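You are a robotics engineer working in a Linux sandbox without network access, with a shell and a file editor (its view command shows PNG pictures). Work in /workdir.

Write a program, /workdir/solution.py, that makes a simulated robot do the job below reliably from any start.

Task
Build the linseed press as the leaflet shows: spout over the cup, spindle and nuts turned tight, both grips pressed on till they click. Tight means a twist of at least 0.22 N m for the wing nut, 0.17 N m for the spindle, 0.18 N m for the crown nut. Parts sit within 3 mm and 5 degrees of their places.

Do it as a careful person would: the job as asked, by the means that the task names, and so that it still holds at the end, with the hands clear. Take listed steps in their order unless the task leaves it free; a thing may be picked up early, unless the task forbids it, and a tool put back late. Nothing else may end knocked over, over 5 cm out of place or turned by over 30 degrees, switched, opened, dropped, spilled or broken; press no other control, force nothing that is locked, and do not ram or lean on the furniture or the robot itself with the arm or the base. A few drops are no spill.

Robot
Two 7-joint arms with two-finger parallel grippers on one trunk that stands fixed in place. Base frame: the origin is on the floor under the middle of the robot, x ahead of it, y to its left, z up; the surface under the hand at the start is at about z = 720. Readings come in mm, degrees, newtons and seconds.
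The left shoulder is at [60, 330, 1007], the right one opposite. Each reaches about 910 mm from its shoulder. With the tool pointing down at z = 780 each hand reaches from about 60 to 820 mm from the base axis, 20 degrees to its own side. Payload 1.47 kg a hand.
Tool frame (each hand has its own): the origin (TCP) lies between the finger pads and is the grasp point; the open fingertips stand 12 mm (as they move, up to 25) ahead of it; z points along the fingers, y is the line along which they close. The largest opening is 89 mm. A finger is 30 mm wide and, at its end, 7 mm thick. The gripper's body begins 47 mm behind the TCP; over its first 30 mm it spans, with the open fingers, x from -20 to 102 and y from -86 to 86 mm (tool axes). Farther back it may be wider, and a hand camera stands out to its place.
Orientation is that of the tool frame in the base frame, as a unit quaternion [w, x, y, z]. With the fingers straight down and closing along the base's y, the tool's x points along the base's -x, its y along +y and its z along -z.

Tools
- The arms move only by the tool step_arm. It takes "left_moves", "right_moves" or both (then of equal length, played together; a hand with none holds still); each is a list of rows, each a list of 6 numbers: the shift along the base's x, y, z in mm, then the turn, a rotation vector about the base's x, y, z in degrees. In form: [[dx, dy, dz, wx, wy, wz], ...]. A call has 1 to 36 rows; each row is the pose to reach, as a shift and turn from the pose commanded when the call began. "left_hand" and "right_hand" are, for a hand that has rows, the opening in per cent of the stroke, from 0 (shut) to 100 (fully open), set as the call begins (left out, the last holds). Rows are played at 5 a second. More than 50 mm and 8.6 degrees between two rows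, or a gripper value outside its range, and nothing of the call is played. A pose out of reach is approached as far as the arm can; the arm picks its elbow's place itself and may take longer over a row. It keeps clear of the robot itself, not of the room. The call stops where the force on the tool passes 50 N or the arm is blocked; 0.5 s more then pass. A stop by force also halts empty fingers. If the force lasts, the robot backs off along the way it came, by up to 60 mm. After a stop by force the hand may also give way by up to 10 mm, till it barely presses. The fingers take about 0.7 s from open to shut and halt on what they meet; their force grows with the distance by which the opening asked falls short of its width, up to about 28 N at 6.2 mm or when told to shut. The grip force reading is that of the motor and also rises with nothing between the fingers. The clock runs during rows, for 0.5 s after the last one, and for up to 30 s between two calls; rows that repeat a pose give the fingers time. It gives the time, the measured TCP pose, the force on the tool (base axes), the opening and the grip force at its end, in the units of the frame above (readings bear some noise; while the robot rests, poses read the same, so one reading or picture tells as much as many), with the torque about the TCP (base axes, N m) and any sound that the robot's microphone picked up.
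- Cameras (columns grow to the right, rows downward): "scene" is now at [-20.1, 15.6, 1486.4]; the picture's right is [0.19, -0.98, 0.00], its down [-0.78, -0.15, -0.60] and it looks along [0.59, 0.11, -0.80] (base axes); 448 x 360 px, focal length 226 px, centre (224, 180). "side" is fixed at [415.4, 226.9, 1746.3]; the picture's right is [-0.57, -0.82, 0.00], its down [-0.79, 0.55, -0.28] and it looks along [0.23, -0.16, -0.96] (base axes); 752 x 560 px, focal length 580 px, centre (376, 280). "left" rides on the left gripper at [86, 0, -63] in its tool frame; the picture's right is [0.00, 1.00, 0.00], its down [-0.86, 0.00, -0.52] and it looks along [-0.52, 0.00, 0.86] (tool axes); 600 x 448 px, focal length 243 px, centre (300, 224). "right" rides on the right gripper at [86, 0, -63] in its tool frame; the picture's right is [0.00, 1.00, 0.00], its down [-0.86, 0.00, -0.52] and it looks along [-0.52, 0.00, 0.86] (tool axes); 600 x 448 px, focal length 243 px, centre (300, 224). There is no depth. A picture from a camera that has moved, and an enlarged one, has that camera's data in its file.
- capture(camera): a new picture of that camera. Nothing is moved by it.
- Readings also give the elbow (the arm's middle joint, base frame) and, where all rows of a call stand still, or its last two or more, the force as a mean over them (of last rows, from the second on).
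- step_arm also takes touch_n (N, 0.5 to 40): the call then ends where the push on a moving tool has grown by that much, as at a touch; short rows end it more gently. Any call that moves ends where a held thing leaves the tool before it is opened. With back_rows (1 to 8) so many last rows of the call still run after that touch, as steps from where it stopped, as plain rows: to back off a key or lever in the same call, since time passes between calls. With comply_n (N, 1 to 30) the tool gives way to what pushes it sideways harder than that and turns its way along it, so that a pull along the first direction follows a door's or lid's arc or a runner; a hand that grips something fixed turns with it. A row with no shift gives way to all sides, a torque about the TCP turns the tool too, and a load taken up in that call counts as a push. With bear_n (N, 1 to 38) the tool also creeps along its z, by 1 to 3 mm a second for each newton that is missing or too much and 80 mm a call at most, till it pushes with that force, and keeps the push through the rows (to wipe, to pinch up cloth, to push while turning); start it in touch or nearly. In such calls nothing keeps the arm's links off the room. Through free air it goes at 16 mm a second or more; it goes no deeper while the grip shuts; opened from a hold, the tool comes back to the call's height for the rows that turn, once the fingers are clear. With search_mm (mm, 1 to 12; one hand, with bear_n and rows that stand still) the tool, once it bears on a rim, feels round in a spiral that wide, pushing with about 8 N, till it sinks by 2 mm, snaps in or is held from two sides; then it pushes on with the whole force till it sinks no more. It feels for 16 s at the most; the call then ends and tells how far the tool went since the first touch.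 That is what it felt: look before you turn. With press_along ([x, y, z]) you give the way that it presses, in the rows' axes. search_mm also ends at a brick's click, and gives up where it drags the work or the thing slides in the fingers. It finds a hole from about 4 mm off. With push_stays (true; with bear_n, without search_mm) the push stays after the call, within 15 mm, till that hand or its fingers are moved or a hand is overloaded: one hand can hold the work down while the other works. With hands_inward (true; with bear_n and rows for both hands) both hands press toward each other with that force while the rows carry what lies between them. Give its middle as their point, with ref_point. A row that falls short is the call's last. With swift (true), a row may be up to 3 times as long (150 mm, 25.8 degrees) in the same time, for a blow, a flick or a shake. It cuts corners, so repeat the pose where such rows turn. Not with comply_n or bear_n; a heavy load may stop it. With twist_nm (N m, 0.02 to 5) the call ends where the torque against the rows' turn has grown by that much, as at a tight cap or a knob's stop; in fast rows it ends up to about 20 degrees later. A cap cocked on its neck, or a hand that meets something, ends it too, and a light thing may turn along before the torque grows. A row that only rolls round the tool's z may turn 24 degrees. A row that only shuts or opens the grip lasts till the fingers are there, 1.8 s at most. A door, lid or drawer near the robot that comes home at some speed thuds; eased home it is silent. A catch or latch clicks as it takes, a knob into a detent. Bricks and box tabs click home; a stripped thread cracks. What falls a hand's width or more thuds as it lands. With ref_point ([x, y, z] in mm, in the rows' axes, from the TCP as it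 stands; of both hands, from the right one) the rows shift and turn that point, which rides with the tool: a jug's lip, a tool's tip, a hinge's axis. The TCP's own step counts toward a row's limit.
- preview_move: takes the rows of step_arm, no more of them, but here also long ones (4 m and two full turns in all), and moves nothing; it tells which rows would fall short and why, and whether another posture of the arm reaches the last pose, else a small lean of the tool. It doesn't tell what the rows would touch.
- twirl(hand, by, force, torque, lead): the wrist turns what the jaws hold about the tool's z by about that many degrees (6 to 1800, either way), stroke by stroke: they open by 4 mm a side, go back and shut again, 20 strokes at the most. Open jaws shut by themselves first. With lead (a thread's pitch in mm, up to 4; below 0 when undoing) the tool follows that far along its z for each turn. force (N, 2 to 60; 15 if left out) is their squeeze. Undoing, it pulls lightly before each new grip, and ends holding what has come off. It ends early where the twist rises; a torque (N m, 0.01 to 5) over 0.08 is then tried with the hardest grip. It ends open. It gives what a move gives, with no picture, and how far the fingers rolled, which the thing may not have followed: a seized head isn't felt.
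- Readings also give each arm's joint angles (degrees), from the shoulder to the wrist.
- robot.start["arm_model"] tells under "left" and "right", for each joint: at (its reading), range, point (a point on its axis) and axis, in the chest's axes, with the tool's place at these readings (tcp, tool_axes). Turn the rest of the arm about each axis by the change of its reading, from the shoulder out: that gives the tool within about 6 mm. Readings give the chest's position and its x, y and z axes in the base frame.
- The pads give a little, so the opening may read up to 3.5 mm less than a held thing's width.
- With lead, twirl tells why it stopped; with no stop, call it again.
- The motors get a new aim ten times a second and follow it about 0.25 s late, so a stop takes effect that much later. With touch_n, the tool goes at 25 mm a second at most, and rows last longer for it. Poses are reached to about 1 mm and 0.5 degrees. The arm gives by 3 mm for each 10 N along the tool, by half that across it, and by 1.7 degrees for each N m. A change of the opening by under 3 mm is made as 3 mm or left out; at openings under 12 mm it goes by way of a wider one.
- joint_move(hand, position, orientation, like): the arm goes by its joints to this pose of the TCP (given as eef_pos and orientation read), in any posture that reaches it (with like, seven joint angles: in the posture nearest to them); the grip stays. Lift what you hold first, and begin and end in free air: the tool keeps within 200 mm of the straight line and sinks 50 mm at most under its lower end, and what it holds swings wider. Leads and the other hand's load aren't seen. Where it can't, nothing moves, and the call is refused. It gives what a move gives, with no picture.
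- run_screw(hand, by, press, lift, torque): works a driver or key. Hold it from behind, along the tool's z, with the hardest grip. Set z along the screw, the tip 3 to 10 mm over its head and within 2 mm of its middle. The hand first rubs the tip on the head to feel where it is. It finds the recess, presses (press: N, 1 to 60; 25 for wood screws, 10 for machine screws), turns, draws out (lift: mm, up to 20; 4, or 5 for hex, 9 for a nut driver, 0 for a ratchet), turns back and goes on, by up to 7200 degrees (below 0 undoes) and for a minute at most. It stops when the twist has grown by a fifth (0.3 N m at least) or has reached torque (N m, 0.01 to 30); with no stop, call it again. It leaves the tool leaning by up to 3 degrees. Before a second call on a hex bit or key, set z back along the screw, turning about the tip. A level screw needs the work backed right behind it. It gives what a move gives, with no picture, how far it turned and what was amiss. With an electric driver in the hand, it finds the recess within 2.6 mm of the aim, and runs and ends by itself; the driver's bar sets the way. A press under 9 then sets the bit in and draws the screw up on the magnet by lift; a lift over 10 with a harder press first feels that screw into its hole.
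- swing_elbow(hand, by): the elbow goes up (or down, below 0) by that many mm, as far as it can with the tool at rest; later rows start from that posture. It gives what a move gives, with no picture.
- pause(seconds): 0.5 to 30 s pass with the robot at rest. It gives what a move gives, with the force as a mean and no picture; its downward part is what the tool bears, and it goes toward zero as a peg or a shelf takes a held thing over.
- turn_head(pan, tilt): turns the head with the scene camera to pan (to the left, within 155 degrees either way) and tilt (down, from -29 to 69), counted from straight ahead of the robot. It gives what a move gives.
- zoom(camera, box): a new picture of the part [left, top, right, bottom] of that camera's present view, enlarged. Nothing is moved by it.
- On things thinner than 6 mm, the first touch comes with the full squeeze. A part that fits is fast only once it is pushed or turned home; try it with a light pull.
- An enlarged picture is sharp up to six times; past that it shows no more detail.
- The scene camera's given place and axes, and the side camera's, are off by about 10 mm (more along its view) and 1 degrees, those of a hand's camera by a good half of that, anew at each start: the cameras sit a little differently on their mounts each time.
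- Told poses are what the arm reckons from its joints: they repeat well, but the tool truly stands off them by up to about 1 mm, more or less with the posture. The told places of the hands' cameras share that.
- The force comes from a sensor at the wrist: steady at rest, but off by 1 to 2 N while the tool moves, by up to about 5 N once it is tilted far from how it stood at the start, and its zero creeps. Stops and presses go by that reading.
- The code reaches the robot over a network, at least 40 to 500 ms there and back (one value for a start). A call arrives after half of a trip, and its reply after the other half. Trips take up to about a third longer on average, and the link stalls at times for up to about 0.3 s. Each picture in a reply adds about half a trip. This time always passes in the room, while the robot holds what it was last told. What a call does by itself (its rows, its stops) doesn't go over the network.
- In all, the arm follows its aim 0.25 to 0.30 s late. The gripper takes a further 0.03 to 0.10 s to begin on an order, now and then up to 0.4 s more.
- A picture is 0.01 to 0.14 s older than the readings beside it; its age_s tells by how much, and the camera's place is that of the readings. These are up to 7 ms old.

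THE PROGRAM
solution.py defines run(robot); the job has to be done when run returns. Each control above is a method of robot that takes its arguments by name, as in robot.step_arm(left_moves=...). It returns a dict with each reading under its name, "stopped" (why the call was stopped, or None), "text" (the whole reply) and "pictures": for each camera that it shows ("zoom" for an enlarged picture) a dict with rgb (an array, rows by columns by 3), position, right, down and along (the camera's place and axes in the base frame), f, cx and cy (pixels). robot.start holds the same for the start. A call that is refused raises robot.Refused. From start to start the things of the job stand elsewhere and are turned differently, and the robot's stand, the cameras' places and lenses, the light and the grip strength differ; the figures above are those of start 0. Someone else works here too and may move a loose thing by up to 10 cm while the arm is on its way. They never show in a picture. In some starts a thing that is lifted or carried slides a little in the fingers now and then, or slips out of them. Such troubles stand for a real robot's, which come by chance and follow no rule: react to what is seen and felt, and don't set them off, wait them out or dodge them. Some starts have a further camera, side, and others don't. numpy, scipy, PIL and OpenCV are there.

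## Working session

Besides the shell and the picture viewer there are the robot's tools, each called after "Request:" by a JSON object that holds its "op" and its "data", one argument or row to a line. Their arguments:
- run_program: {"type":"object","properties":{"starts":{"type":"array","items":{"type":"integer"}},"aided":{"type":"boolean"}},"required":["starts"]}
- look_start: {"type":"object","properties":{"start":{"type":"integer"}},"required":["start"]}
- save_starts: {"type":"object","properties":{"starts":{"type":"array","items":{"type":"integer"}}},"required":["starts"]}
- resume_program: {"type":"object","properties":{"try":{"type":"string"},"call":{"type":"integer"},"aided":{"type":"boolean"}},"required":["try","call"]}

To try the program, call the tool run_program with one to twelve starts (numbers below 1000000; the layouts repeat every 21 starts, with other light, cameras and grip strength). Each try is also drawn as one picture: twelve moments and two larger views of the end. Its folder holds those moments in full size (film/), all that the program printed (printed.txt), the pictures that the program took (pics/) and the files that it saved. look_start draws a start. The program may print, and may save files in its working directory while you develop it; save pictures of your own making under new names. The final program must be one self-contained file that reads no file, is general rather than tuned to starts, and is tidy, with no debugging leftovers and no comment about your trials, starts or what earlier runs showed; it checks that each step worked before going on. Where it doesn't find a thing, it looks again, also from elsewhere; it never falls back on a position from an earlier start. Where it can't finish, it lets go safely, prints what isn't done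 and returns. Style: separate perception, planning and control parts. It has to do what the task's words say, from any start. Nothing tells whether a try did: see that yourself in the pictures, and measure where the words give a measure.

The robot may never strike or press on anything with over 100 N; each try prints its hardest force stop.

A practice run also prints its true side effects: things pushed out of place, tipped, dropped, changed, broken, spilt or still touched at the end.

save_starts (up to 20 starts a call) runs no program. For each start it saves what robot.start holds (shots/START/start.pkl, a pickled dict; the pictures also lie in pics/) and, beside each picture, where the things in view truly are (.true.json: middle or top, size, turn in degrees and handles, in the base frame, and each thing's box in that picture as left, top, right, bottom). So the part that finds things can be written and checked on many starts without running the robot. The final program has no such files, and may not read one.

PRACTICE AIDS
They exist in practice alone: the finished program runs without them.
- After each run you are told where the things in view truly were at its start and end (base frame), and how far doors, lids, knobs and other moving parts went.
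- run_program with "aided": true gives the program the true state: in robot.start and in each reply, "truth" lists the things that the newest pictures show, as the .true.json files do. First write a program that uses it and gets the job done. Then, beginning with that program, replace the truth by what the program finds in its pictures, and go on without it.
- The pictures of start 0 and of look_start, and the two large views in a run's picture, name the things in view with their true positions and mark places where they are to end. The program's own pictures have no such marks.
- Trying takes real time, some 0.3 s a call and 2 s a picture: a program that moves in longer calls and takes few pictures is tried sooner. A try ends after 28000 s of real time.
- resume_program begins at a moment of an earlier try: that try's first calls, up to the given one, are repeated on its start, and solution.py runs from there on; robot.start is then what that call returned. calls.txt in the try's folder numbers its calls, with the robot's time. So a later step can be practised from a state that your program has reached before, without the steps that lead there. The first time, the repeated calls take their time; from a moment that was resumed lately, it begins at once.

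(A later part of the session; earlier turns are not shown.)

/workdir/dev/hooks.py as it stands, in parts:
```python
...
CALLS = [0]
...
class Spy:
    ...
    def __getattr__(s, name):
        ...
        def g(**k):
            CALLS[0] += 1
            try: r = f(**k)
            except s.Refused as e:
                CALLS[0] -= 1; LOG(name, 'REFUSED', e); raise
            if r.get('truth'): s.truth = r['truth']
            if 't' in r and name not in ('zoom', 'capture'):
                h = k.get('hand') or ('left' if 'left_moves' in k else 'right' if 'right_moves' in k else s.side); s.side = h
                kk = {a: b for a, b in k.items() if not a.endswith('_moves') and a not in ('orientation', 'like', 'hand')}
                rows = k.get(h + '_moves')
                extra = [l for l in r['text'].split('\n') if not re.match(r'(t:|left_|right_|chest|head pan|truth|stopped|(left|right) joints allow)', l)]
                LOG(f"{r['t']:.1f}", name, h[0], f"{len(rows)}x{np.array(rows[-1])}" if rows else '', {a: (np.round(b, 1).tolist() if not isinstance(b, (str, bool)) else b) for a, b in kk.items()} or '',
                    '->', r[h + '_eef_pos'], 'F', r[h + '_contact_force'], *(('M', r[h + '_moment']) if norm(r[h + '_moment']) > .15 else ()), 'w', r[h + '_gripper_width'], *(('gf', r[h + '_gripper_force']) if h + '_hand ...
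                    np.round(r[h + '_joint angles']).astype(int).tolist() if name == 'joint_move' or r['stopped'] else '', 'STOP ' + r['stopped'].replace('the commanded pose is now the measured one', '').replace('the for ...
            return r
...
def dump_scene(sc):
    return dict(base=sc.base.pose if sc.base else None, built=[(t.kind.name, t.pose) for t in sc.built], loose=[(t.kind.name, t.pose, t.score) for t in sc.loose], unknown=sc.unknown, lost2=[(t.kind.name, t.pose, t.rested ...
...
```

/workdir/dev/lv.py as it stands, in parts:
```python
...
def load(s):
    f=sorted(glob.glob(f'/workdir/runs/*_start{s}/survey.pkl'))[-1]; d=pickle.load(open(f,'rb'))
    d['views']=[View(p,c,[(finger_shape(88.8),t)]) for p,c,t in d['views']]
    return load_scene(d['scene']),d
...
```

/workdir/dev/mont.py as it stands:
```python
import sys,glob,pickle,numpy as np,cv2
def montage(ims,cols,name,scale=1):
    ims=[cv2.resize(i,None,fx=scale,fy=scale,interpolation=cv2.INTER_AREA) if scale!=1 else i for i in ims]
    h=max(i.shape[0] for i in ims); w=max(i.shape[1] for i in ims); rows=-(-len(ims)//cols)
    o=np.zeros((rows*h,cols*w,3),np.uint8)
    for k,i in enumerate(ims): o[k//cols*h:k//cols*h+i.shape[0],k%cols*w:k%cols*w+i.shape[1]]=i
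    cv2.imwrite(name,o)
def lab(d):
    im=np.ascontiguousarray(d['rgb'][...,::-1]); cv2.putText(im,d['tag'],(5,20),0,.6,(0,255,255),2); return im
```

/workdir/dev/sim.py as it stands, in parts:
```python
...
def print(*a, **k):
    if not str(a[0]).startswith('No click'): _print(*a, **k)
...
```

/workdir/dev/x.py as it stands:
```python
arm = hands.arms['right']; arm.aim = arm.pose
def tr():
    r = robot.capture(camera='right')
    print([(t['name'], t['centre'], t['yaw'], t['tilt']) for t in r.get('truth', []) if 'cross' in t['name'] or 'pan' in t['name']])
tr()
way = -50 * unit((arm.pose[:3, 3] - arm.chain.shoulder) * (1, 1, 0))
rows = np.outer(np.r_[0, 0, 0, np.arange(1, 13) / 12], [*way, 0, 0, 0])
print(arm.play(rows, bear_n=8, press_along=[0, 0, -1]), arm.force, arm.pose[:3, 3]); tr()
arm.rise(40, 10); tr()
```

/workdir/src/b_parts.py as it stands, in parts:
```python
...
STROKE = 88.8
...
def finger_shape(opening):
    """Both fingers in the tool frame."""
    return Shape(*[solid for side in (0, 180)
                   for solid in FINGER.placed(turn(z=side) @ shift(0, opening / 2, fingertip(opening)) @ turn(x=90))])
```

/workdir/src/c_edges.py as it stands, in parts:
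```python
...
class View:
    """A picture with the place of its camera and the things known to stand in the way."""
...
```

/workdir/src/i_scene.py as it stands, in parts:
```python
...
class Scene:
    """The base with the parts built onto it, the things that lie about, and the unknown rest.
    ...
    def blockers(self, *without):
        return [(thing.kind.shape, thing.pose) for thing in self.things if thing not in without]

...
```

```bash
cd /workdir; ls runs/038_start28/dbg | sed -n '1,400p' | grep -n -i spindle | head -12; python3 dev/pm.py 038_start28 580 670 0.6; cat dev/pm.py | head -30
```

```text
83:0585_look_at_spindle.jpg
84:0593_identify0_spindle.jpg
85:0593_identify1_spindle.jpg
86:0606_identify0_spindle.jpg
87:0606_identify1_spindle.jpg
88:0612_identify0_spindle.jpg
89:0612_identify1_spindle.jpg
90:0618_identify0_spindle.jpg
91:0618_identify1_spindle.jpg
92:0652_identify0_spindle.jpg
93:0652_identify1_spindle.jpg
94:0658_identify0_spindle.jpg
import sys,glob,cv2,os
sys.path.insert(0,'/workdir/dev')
from mont import montage
r=sys.argv[1]; a=int(sys.argv[2]); b=int(sys.argv[3]); sc=float(sys.argv[4]) if len(sys.argv)>4 else .62
fs=[f for f in sorted(glob.glob(f'/workdir/runs/{r}/dbg/*.jpg')) if a<=int(os.path.basename(f)[:4])<=b and (len(sys.argv)<6 or any(k in f for k in sys.argv[5].split(',')))]
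montage([cv2.imread(f) for f in fs],min(len(fs),int(1500/(600*sc))),'/tmp/m.png',sc)
```

View /tmp/m.png

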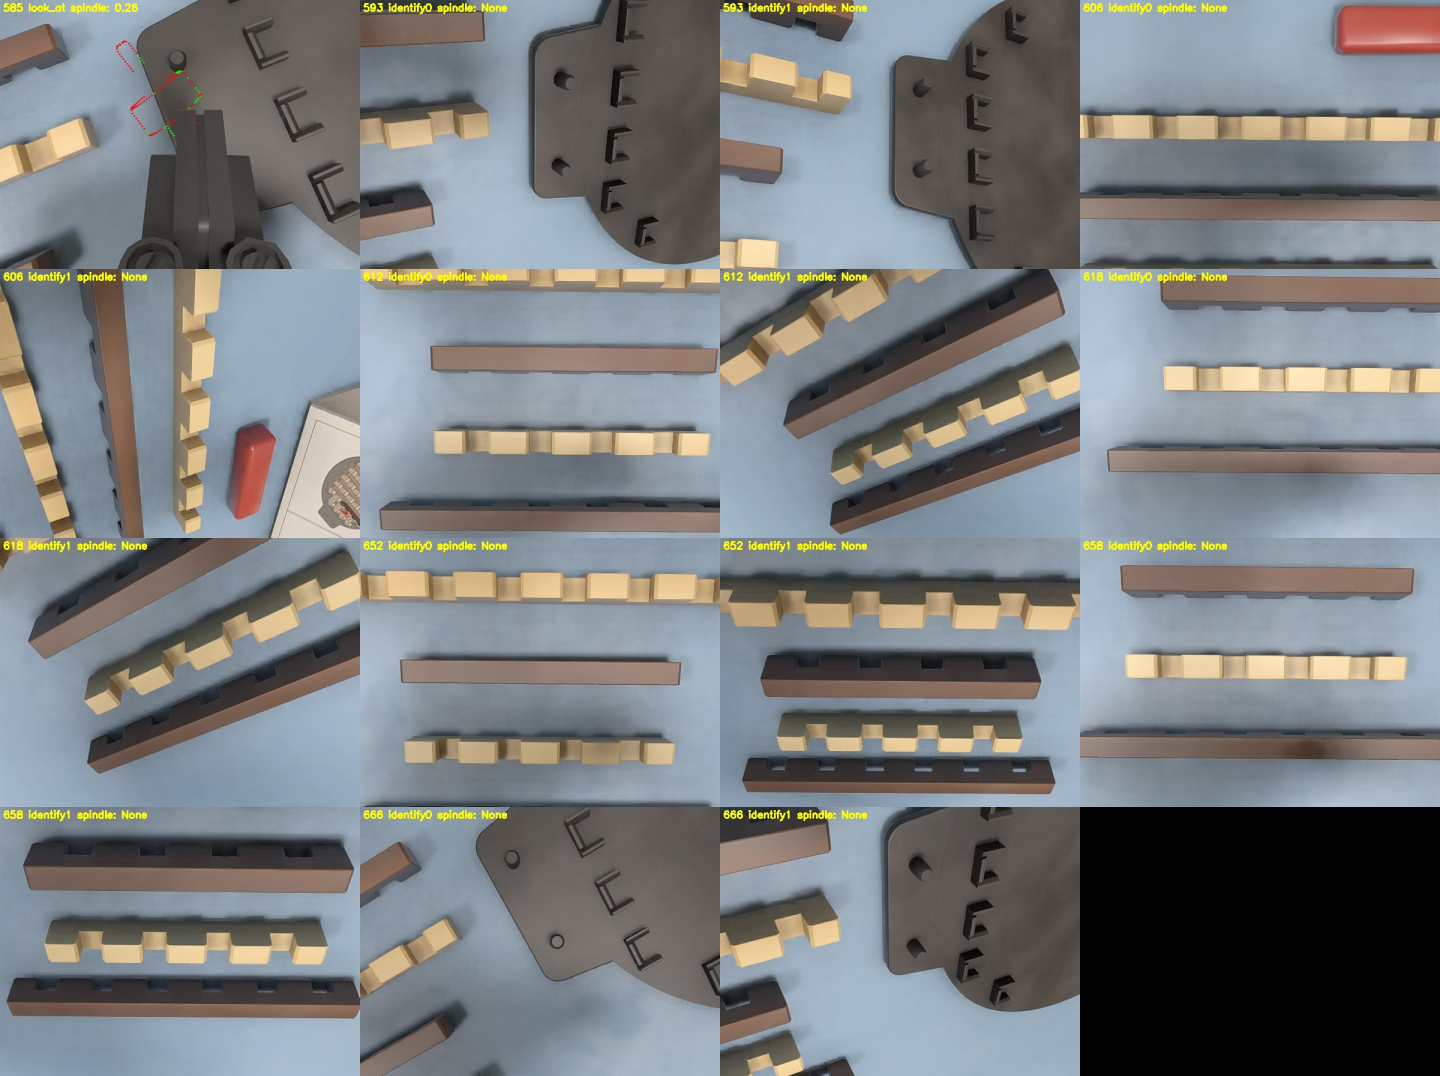

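```bash
cd /workdir; ls shots | tr '\n' ' '; ls runs/*/pics -d 2>/dev/null | wc -l; find runs -name '*.png' | grep -v film.png | wc -l; cat dev/surv.py dev/pics.py dev/ck.py; python3 - <<'E'
import json,glob
for f in glob.glob('shots/7/pics/*side*.true.json')+glob.glob('shots/7/pics/*scene*.true.json'):
    d=json.load(open(f)); d=d if isinstance(d,list) else d.get('things',d)
    print(f,[(t['name'],t['centre']) for t in d if 'spindle' in t['name'] or 'screw' in t['name']])
E
df -h /workdir | tail -1; du -sh runs
```

```text
0 1 10 11 12 13 14 15 16 17 18 19 2 3 4 5 6 7 8 9 2
8
exec(open('/workdir/dev/pics.py').read())
import time
ims=[]
for run in sys.argv[1].split(','):
    sharp, whole, d = survey_views(run); t=time.process_time()
    sc = Scene(); sc.take_stock(sharp); sc.unknown = np.minimum(sc.unknown, unknown_heights(whole, sc.things))
    old = load_scene(d['scene'])
    diff = [(t_.kind.name, t_.middle[:2].round().tolist()) for t_ in sc.things if not any(o.kind is t_.kind and norm((o.middle - t_.middle)[:2]) < 8 for o in old.things)]
    inner = sc.unknown[Terrain.cells(np.array([330., -330]), COARSE)[0]:Terrain.cells(np.array([800., 0]), COARSE)[0], Terrain.cells(np.array([0., -200]), COARSE)[1]:Terrain.cells(np.array([0., 400]), COARSE)[1]]
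    print(run, 'missing', {k.name: n for k, n in sc.missing().items()}, 'new', diff, 'low', [(t_.kind.name, round(t_.score, 2)) for t_ in sc.things if t_.score < .55], 'lumps', int((inner > TABLE).sum()), int(inner.max() - TABLE), 'steel', ' '.join(f'{t_.kind.name[:2]}{100*t_.score:.0f}/{100*max([o.score for o in old.things if o.kind is t_.kind and norm(o.middle-t_.middle)<8],default=0):.0f}' for t_ in sorted(sc.loose, key=lambda t: t.kind.name) if t_.kind.colour == 'steel' and t_.kind is not PILLAR), flush=True)
    cv2.imwrite(f'/tmp/map_{run}.png', tmap(sc, scale=.4))
exec(open('/workdir/dev/ck.py').read())
import json
from PIL import Image
def allpics(run):
    calls = [int(l.split()[0]) for l in open(f'/workdir/runs/{run}/calls.txt') if l.split()[-1] in ('zoom', 'capture')]
    fs = sorted((f for f in glob.glob(f'/workdir/runs/{run}/pics/*.json') if not os.path.basename(f).startswith('000') and 'true' not in f), key=lambda p: int(os.path.basename(p).split('_')[0]))
    return dict(zip(calls, fs))
def loadpic(f):
    j = json.load(open(f)); j['rgb'] = np.array(Image.open(f[:-5] + '.png').convert('RGB')); return j
def camof(j): return frame(j['position'], np.column_stack([j['right'], j['down'], j['along']]))
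def mount0(d, side):
    s = d['start']; t0 = frame(s[side + '_eef_pos'], Rotation.from_quat(np.roll(s[side + '_orientation'], -1)).as_matrix())
    return inverse(t0) @ camof(s['pictures'][side])
def viewof(j, d, side, width=STROKE):
    tool = camof(j) @ inverse(mount0(d, side)); u, _, vt = np.linalg.svd(tool[:3, :3]); tool[:3, :3] = u @ vt
    return View(j, tool @ d['mounts'][side], [(finger_shape(width), tool)])
def survey_views(run):
    ps = allpics(run); d = pickle.load(open(f'/workdir/runs/{run}/ck_46.pkl', 'rb')); ks = sorted(ps); sharp, whole = [], []
    for i, k in enumerate(ks):
        if k <= 46 and 'zoom' not in ps[k]:
            side = 'left' if 'left' in ps[k] else 'right'; t = [loadpic(ps[q]) for q in ks[i - 4:i]]
            sharp.append(viewof(stitched([t[:2], t[2:]]), d, side)); whole.append(viewof(loadpic(ps[k]), d, side))
    return sharp, whole, d
PAL = np.array([(120,60,0),(230,160,90),(200,200,200),(0,160,0),(0,220,255),(40,90,170),(255,0,255),(255,255,255),(0,0,0)], np.uint8)
def show(views, f='/tmp/m.png', w=370):
    rows = [np.hstack([cv2.resize(im, (w, int(w*.746)), interpolation=cv2.INTER_AREA) for im in ims]) for vs in views for ims in ([v.rgb[..., ::-1] for v in vs], [PAL[colours(v)] for v in vs])]
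    cv2.imwrite(f, np.vstack(rows))
import sys, os, pickle, types
os.chdir('/tmp')
import glob
src = ''.join(open(f).read() for f in sorted(glob.glob('/workdir/src/*.py')))
exec(compile(src + open('/workdir/dev/hooks.py').read(), 'all', 'exec'))
def ck(run, n):
    d = pickle.load(open(f'/workdir/runs/{run}/ck_{n}.pkl', 'rb'))
    return load_scene(d['scene']), {s: Chain(d['start'], s) for s in ('left', 'right')}, d
sys.path.insert(0,'/workdir/dev')
from mont import montage
def tmap(sc, centre=None, half=200, scale=2, marks=()):
    h = sc.terrain().fine - TABLE
    im = cv2.applyColorMap((255*np.sqrt(np.clip(h/330,0,1))).astype(np.uint8), cv2.COLORMAP_TURBO)
    u = np.repeat(np.repeat(sc.unknown > TABLE, 4, 0), 4, 1); im[u] = im[u] * 0.6 + 90
    for p in marks:
        i, j = Terrain.cells(np.array(p), FINE); cv2.circle(im, (int(j), int(i)), 14, (255,255,255), 1)
    if centre is not None:
        i, j = Terrain.cells(np.array(centre), FINE); n = int(half/FINE); im = cv2.copyMakeBorder(im, n, n, n, n, cv2.BORDER_CONSTANT)[i:i+2*n, j:j+2*n]
    return cv2.resize(np.ascontiguousarray(im[::-1, ::-1]), None, fx=scale, fy=scale, interpolation=cv2.INTER_NEAREST if scale >= 1 else cv2.INTER_AREA)
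shots/7/pics/000_side.true.json []
shots/7/pics/000_scene.true.json []
/dev/vda        252G  5.8G   76G   8% /
4.2G	runs
```

View /workdir/runs/038_start28/film.png

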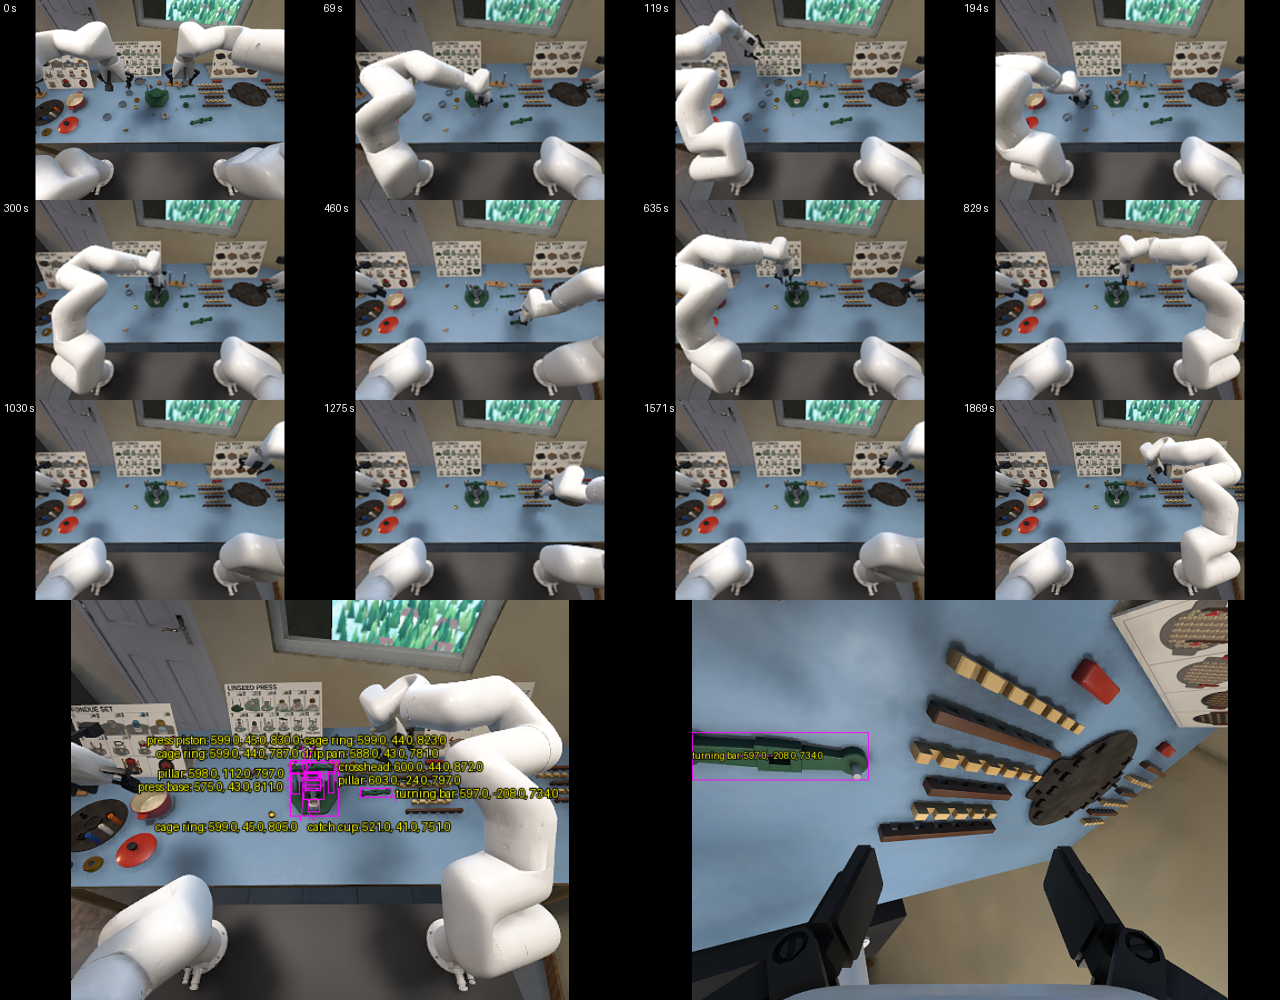

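```bash
cd /workdir; ls -d runs/*start7 runs/*start28; python3 - <<'E'
import pickle,glob,numpy as np
for f in sorted(glob.glob('runs/*_start7/ck_*.pkl')+glob.glob('runs/*_start28/ck_107.pkl'))[:60:6]+['runs/038_start28/ck_107.pkl']:
    try: d=pickle.load(open(f,'rb'))
    except Exception as e: print(f,e); continue
    print(f,[(n,p[:3,3].round().tolist(),round(s,2)) for n,p,s in d['scene']['loose'] if n in('spindle','grip')])
E
cat src/e_*
```

```text
runs/011_start7
runs/012_start7
runs/027_start7
runs/029_start7
runs/038_start28
runs/027_start7/ck_100.pkl [('grip', [721.0, 104.0, 730.0], 0.78), ('grip', [736.0, 303.0, 731.0], 0.82), ('spindle', [635.0, -123.0, 724.0], 0.49)]
runs/027_start7/ck_233.pkl [('grip', [721.0, 104.0, 730.0], 0.78), ('grip', [736.0, 303.0, 731.0], 0.82), ('spindle', [635.0, -123.0, 724.0], 0.49)]
runs/027_start7/ck_344.pkl [('grip', [721.0, 104.0, 730.0], 0.78), ('grip', [736.0, 303.0, 731.0], 0.82), ('spindle', [635.0, -123.0, 724.0], 0.49)]
runs/029_start7/ck_1053.pkl []
runs/029_start7/ck_244.pkl [('grip', [722.0, 105.0, 731.0], 0.77), ('grip', [736.0, 303.0, 731.0], 0.84), ('spindle', [635.0, -123.0, 724.0], 0.51)]
runs/029_start7/ck_361.pkl [('grip', [722.0, 105.0, 731.0], 0.77), ('grip', [736.0, 303.0, 731.0], 0.84), ('spindle', [635.0, -123.0, 724.0], 0.51)]
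runs/029_start7/ck_630.pkl [('grip', [722.0, 105.0, 731.0], 0.77), ('grip', [736.0, 303.0, 731.0], 0.84), ('spindle', [635.0, -123.0, 724.0], 0.51)]
runs/029_start7/ck_845.pkl [('grip', [722.0, 105.0, 731.0], 0.77), ('grip', [736.0, 303.0, 731.0], 0.84)]
runs/038_start28/ck_107.pkl [('grip', [721.0, 105.0, 731.0], 0.86), ('grip', [736.0, 303.0, 731.0], 0.83), ('spindle', [567.0, -564.0, 724.0], 0.59)]


# =============================================================================
# Perception: the hand cameras, and the map of what stands on the table
# =============================================================================

MAP_LOW, MAP_HIGH = np.array([120.0, -840.0]), np.array([1200.0, 840.0])
FINE, COARSE = 1.5, 6.0  # mm, the cells of the height maps
FRONT_EDGE = 246.0  # nearer the robot than this there is at most the table's rim
TALLEST = 330.0  # mm over the table, taken for what no picture shows the top of


class Eye:
    """The camera on one hand."""

    def __init__(self, robot, arm):
        self.robot, self.arm = robot, arm
        self.mount = CAMERA_MOUNT
        self.lens = View(robot.start["pictures"][arm.side], CAMERA_MOUNT)

    def enlarged(self, box):
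        return self.robot.zoom(camera=self.arm.side, box=[int(v) for v in box])["pictures"]["zoom"]

    def box_round(self, points):
        """The box in the whole picture that shows these points of the tool frame best."""
        pixels = np.clip(self.lens.project(points, self.mount), 0, self.lens.size)
        size = self.lens.size * np.clip((np.ptp(pixels, axis=0) / self.lens.size).max(), 1 / 6, 1)
        low = np.clip((pixels.min(0) + pixels.max(0) - size) / 2, 0, self.lens.size - size)
        return [*low, *(low + size)]

    def share_in_view(self, points):
        self.lens.camera = self.arm.pose @ self.mount
        return self.lens.shows(points).mean()

    def view(self, picture, blockers):
        tool = self.arm.pose
        return View(picture, tool @ self.mount, [(finger_shape(self.arm.width), tool), *blockers])

    def whole(self, blockers=()):
        return self.view(self.robot.capture(camera=self.arm.side)["pictures"][self.arm.side], blockers)

    def wide(self, blockers=()):
        """A sharp view of the part of the picture that lies ahead of the fingers."""
        tiles = [[self.enlarged((u, v, u + 200, v + 149)) for u in (100, 300)] for v in (10, 159)]
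        return self.view(stitched(tiles), blockers)

    def close_up(self, points, margin, blockers=()):
        """An enlarged view of some points and of all within the margin round them."""
        local = apply(inverse(self.arm.pose), points)
        around = np.vstack([local + margin * way for axis in self.mount[:3, :2].T for way in (axis, -axis)])
        return self.view(self.enlarged(self.box_round(around)), blockers)

    def calibrate(self):
        """Finds how the camera sits on the hand from pictures of the fingers. Tells how well they fit."""
        slack = (4, 4, 4, 1, 1, 1)
        self.mount = CAMERA_MOUNT
        self.arm.open_to(11)
        shots = [(View(self.enlarged((170, 215, 430, 409)), CAMERA_MOUNT), finger_shape(self.arm.width))]
        depths = [frame(depth * CAMERA_MOUNT[:3, 2]) for depth in range(-9, 10, 3)]
        rough = locate(*shots[0], depths, 18, slack, CAMERA_MOUNT, keep=4).pose
        self.mount = inverse(rough) @ CAMERA_MOUNT
        for width, sides in ((11, (0,)), (49, (-1, 1)), (STROKE, (-1, 1))):
            self.arm.open_to(width)
            for side in sides:
                ends = itertools.product((-22, 22), side * width / 2 + np.array([-22, 22]), fingertip(width) + np.array([-34, 8]))
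                shots.append((View(self.enlarged(self.box_round(list(ends))), CAMERA_MOUNT), finger_shape(self.arm.width)))

        def hand(values):
            return moved(turned_about(rough, np.zeros(3), values[3:]), values[:3])

        values, score, _ = adjust(lambda values: [(view, CAMERA_MOUNT, shape, hand(values)) for view, shape in shots],
                                  slack, (10, 7, 5, 3, 2, 1.5, 1))
        self.mount = inverse(hand(values)) @ CAMERA_MOUNT
        return score


def unknown_heights(views, things):
    """A coarse height map of whatever hides the table in all views and is none of the things."""
    free = []
    for view in views:
        labels = colours(view)
        count, patches, facts, _ = cv2.connectedComponentsWithStats((labels <= COLOURS.index("edge")).astype(np.uint8))
        seen = (patches > 0) & (facts[patches, cv2.CC_STAT_AREA] > 0.004 * labels.size)
        free.append(seen.astype(np.uint8))
        for thing in things:
            pixels = cv2.findNonZero(silhouette(view, thing.kind.shape, thing.pose, 4).astype(np.uint8))
            if pixels is not None:
                cv2.fillConvexPoly(free[-1], cv2.convexHull(pixels), 1)

    def carved(height):
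        return np.any([from_above(view, seen, TABLE + height, MAP_LOW + COARSE / 2, MAP_HIGH + COARSE / 2, COARSE) == 1
                       for view, seen in zip(views, free)], axis=0)

    solid = cv2.morphologyEx((~carved(0)).astype(np.uint8), cv2.MORPH_OPEN, np.ones((2, 2))) > 0
    solid[:int((FRONT_EDGE - MAP_LOW[0]) / COARSE)] = False
    heights = np.full(solid.shape, TABLE, np.float32)
    for height in np.arange(10, TALLEST + 1, 10):
        heights[solid] = TABLE + height
        solid &= ~carved(height)
    return heights


class Terrain:
    """How high things stand over each spot of the table."""

    def __init__(self, unknown, clouds):
        ratio = round(COARSE / FINE)
        self.fine = np.repeat(np.repeat(unknown, ratio, 0), ratio, 1)
        for points in clouds:
            np.maximum.at(self.fine, self.cells(points, FINE), points[:, 2].astype(np.float32))
        self.coarse = self.fine.reshape(len(unknown), ratio, -1, ratio).max(axis=(1, 3))
        self.padded = {}

    @staticmethod
    def cells(points, cell):
        last = np.round((MAP_HIGH - MAP_LOW) / cell).astype(int) - 1
        return tuple(np.clip(((points[..., k] - MAP_LOW[k]) / cell).astype(int), 0, last[k]) for k in (0, 1))

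    def room(self, points, margin):
        """How far each point could sink before a ball of that radius round it meets something."""
        cell, heights = (FINE, self.fine) if margin < 9 else (COARSE, self.coarse)
        if margin not in self.padded:
            discs = [(2 * round(margin * across / cell) + 1, margin * up) for across, up in ((1, 0.5), (0.8, 0.85), (0.45, 1))]
            self.padded[margin] = np.max([cv2.dilate(heights, cv2.getStructuringElement(cv2.MORPH_ELLIPSE, (size, size))) + up
                                          for size, up in discs], axis=0)
        return points[..., 2] - self.padded[margin][self.cells(points, cell)]

    def clear(self, poses, points, margin):
        """For each pose, whether all these points of its frame keep the margin."""
        poses = np.asarray(poses, np.float32)
        answers = [self.room(points @ some[:, :3, :3].transpose(0, 2, 1) + some[:, None, :3, 3], margin).min(1) > 0
                   for some in np.split(poses, range(400, len(poses), 400))]
        return np.concatenate(answers)
```

```bash
cd /workdir; python3 - <<'E'
s=open('dev/hooks.py').read()
s+='''
def pack(v):
    d = {k: x for k, x in v.__dict__.items() if k in ('camera', 'focal', 'centre')}
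    d['png'] = cv2.imencode('.jpg', v.rgb[..., ::-1], [cv2.IMWRITE_JPEG_QUALITY, 98, cv2.IMWRITE_JPEG_SAMPLING_FACTOR, cv2.IMWRITE_JPEG_SAMPLING_FACTOR_444])[1]; d['tool'] = v.blockers[0][1]
    return d
def unpack(d):
    rgb = np.ascontiguousarray(cv2.imdecode(d['png'], 1)[..., ::-1])
    return View(dict(rgb=rgb, f=d['focal'], cx=d['centre'][0], cy=d['centre'][1]), d['camera'], [(finger_shape(STROKE), d['tool'])])
_ts = Scene.take_stock
def _ts2(self, views, *a, **k):
    if CALLS[0]: pickle.dump(dict(views=[pack(v) for v in views], scene=dump_scene(self), truth=TRUTH), open(f'stock_{CALLS[0]}.pkl', 'wb'))
    return _ts(self, views, *a, **k)
Scene.take_stock = _ts2
_uh = unknown_heights
def unknown_heights(views, things):
    if CALLS[0]: pickle.dump([pack(v) for v in views], open(f'whole_{CALLS[0]}.pkl', 'wb'))
    return _uh(views, things)
TRUTH = {}
'''
s=s.replace("if r.get('truth'): s.truth = r['truth']","if r.get('truth'):\n                s.truth = r['truth']\n                if CALLS[0] < 47: TRUTH.update({(t['name'], tuple(np.round(t['centre']))): t for t in s.truth})")
open('dev/hooks.py','w').write(s)
E
sed -n 1,110p src/c_edges.py
```

```text
# =============================================================================
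# Perception: fitting shapes to the edges in pictures
# =============================================================================

class View:
    """A picture with the place of its camera and the things known to stand in the way."""

    def __init__(self, picture, camera, blockers=()):
        self.rgb = picture["rgb"]
        self.camera = camera
        self.focal = float(picture["f"])
        self.centre = np.array([picture["cx"], picture["cy"]], float) - 0.5
        self.size = np.array(self.rgb.shape[1::-1])
        self.blockers = list(blockers)
        self.tone = cv2.GaussianBlur(np.sqrt(self.rgb.astype(np.float32) + 6), (0, 0), 0.8)
        slope = np.linalg.norm(self.tone[::3, 2::3] - self.tone[::3, :-2:3], axis=2) / 2
        self.noise = max(float(np.quantile(slope, 0.35)), 0.012)
        self.oriented = {}

    def around(self, points, margin):
        """The piece of this view that shows the points, with a margin in pixels."""
        pixels = self.project(points)
        low = np.clip(pixels.min(0) - margin, 0, self.size - 16).astype(int)
        high = np.clip(pixels.max(0) + margin, low + 16, self.size).astype(int)
        piece = copy.copy(self)
        piece.rgb, piece.tone = (np.array(image[low[1]:high[1], low[0]:high[0]]) for image in (self.rgb, self.tone))
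        piece.centre, piece.size, piece.oriented = self.centre - low, high - low, {}
        return piece

    @property
    def eye(self):
        return self.camera[:3, 3]

    def project(self, points, camera=None):
        camera = self.camera if camera is None else camera
        local = (np.asarray(points, float) - camera[:3, 3]) @ camera[:3, :3]
        return self.centre + self.focal * local[..., :2] / np.maximum(local[..., 2:], 1e-3)

    def shows(self, points, margin=4):
        pixels = self.project(points)
        ahead = (points - self.eye) @ self.camera[:3, 2] > 10
        return ahead & np.all((pixels > margin) & (pixels < self.size - 1 - margin), axis=-1)

    def hidden(self, points):
        hidden = np.zeros(len(points), bool)
        for shape, pose in self.blockers:
            back = inverse(pose)
            hidden[~hidden] = shape.hides(apply(back, points[~hidden]), apply(back, self.eye))
        return hidden

    def pixel_size(self, point):
        return max((point - self.eye) @ self.camera[:3, 2], 10.0) / self.focal

    def on_level(self, pixel, z):
        """Where the ray through a pixel meets a level plane."""
        ray = self.camera[:3, :3] @ np.append((np.asarray(pixel) - self.centre) / self.focal, 1)
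        return self.eye + ray * (z - self.eye[2]) / ray[2]

    def sample(self, pixels, image=None):
        grid = np.ascontiguousarray(pixels.reshape(len(pixels), -1, 2), np.float32)
        values = cv2.remap(self.tone if image is None else image, grid, None, cv2.INTER_LINEAR,
                           borderMode=cv2.BORDER_REPLICATE)
        return values.reshape(*pixels.shape[:-1], -1)

    def edge_maps(self, shrink):
        """For eight directions, how clearly an edge with that normal runs near each pixel."""
        if shrink not in self.oriented:
            tone = cv2.resize(self.tone, None, fx=1 / shrink, fy=1 / shrink, interpolation=cv2.INTER_AREA)
            gx, gy = (cv2.Sobel(tone, cv2.CV_32F, *order) / 8 for order in ((1, 0), (0, 1)))
            xx, xy, yy = (gx * gx).sum(2), (gx * gy).sum(2), (gy * gy).sum(2)
            strength = np.sqrt(xx + yy)
            around = cv2.blur(strength, (9, 9))
            clear = strength ** 2 / (strength ** 2 + around ** 2 + (2.5 * self.noise) ** 2)
            direction = np.arctan2(2 * xy, xx - yy)
            maps = [clear * np.maximum(np.cos(direction - k * np.pi / 4), 0) ** 3 for k in range(8)]
            self.oriented[shrink] = [cv2.GaussianBlur(cv2.dilate(m.astype(np.float32), np.ones((2, 2))), (0, 0), 0.7)
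                                     for m in maps]
        return self.oriented[shrink]


class Outline:
    """The edge points of a shape that a view should show, and the edges really found near them."""

    def __init__(self, view, shape, pose, spacing=5.0):
        self.view = view
        eye = apply(inverse(pose), view.eye)
        step = max(spacing * view.pixel_size(apply(pose, shape.middle)), 0.4)
        points, tangents = shape.edges(eye, step)
        keep = view.shows(apply(pose, points))
        keep[keep] = ~shape.hides(points[keep], eye)
        keep[keep] = ~view.hidden(apply(pose, points[keep]))
        self.points, self.tangents = points[keep], tangents[keep]
        self.lay(pose)

    def __len__(self):
        return len(self.points)

    def lay(self, pose):
        self.pixels = self.view.project(apply(pose, self.points))
        self.along = unit(self.view.project(apply(pose, self.points + 0.1 * self.tangents)) - self.pixels)
        self.normals = self.along[:, ::-1] * (1, -1)

    def search(self, reach):
        """Finds, along each normal, the sub-pixel offsets of edges and how clear they are."""
        across = np.arange(-reach - 2, reach + 3.0)
        grid = (self.pixels[:, None, None] + across[None, :, None, None] * self.normals[:, None, None]
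                + np.arange(-3, 4, 1.5)[None, None, :, None] * self.along[:, None, None])
        profile = self.view.sample(grid).mean(2)
```

```bash
cd /workdir; echo "hands.survey(); print(scene.missing() and {k.name: n for k, n in scene.missing().items()})" > dev/x.py; ./mk '{"script":"x.py"}'
```

```text
(no output)
```

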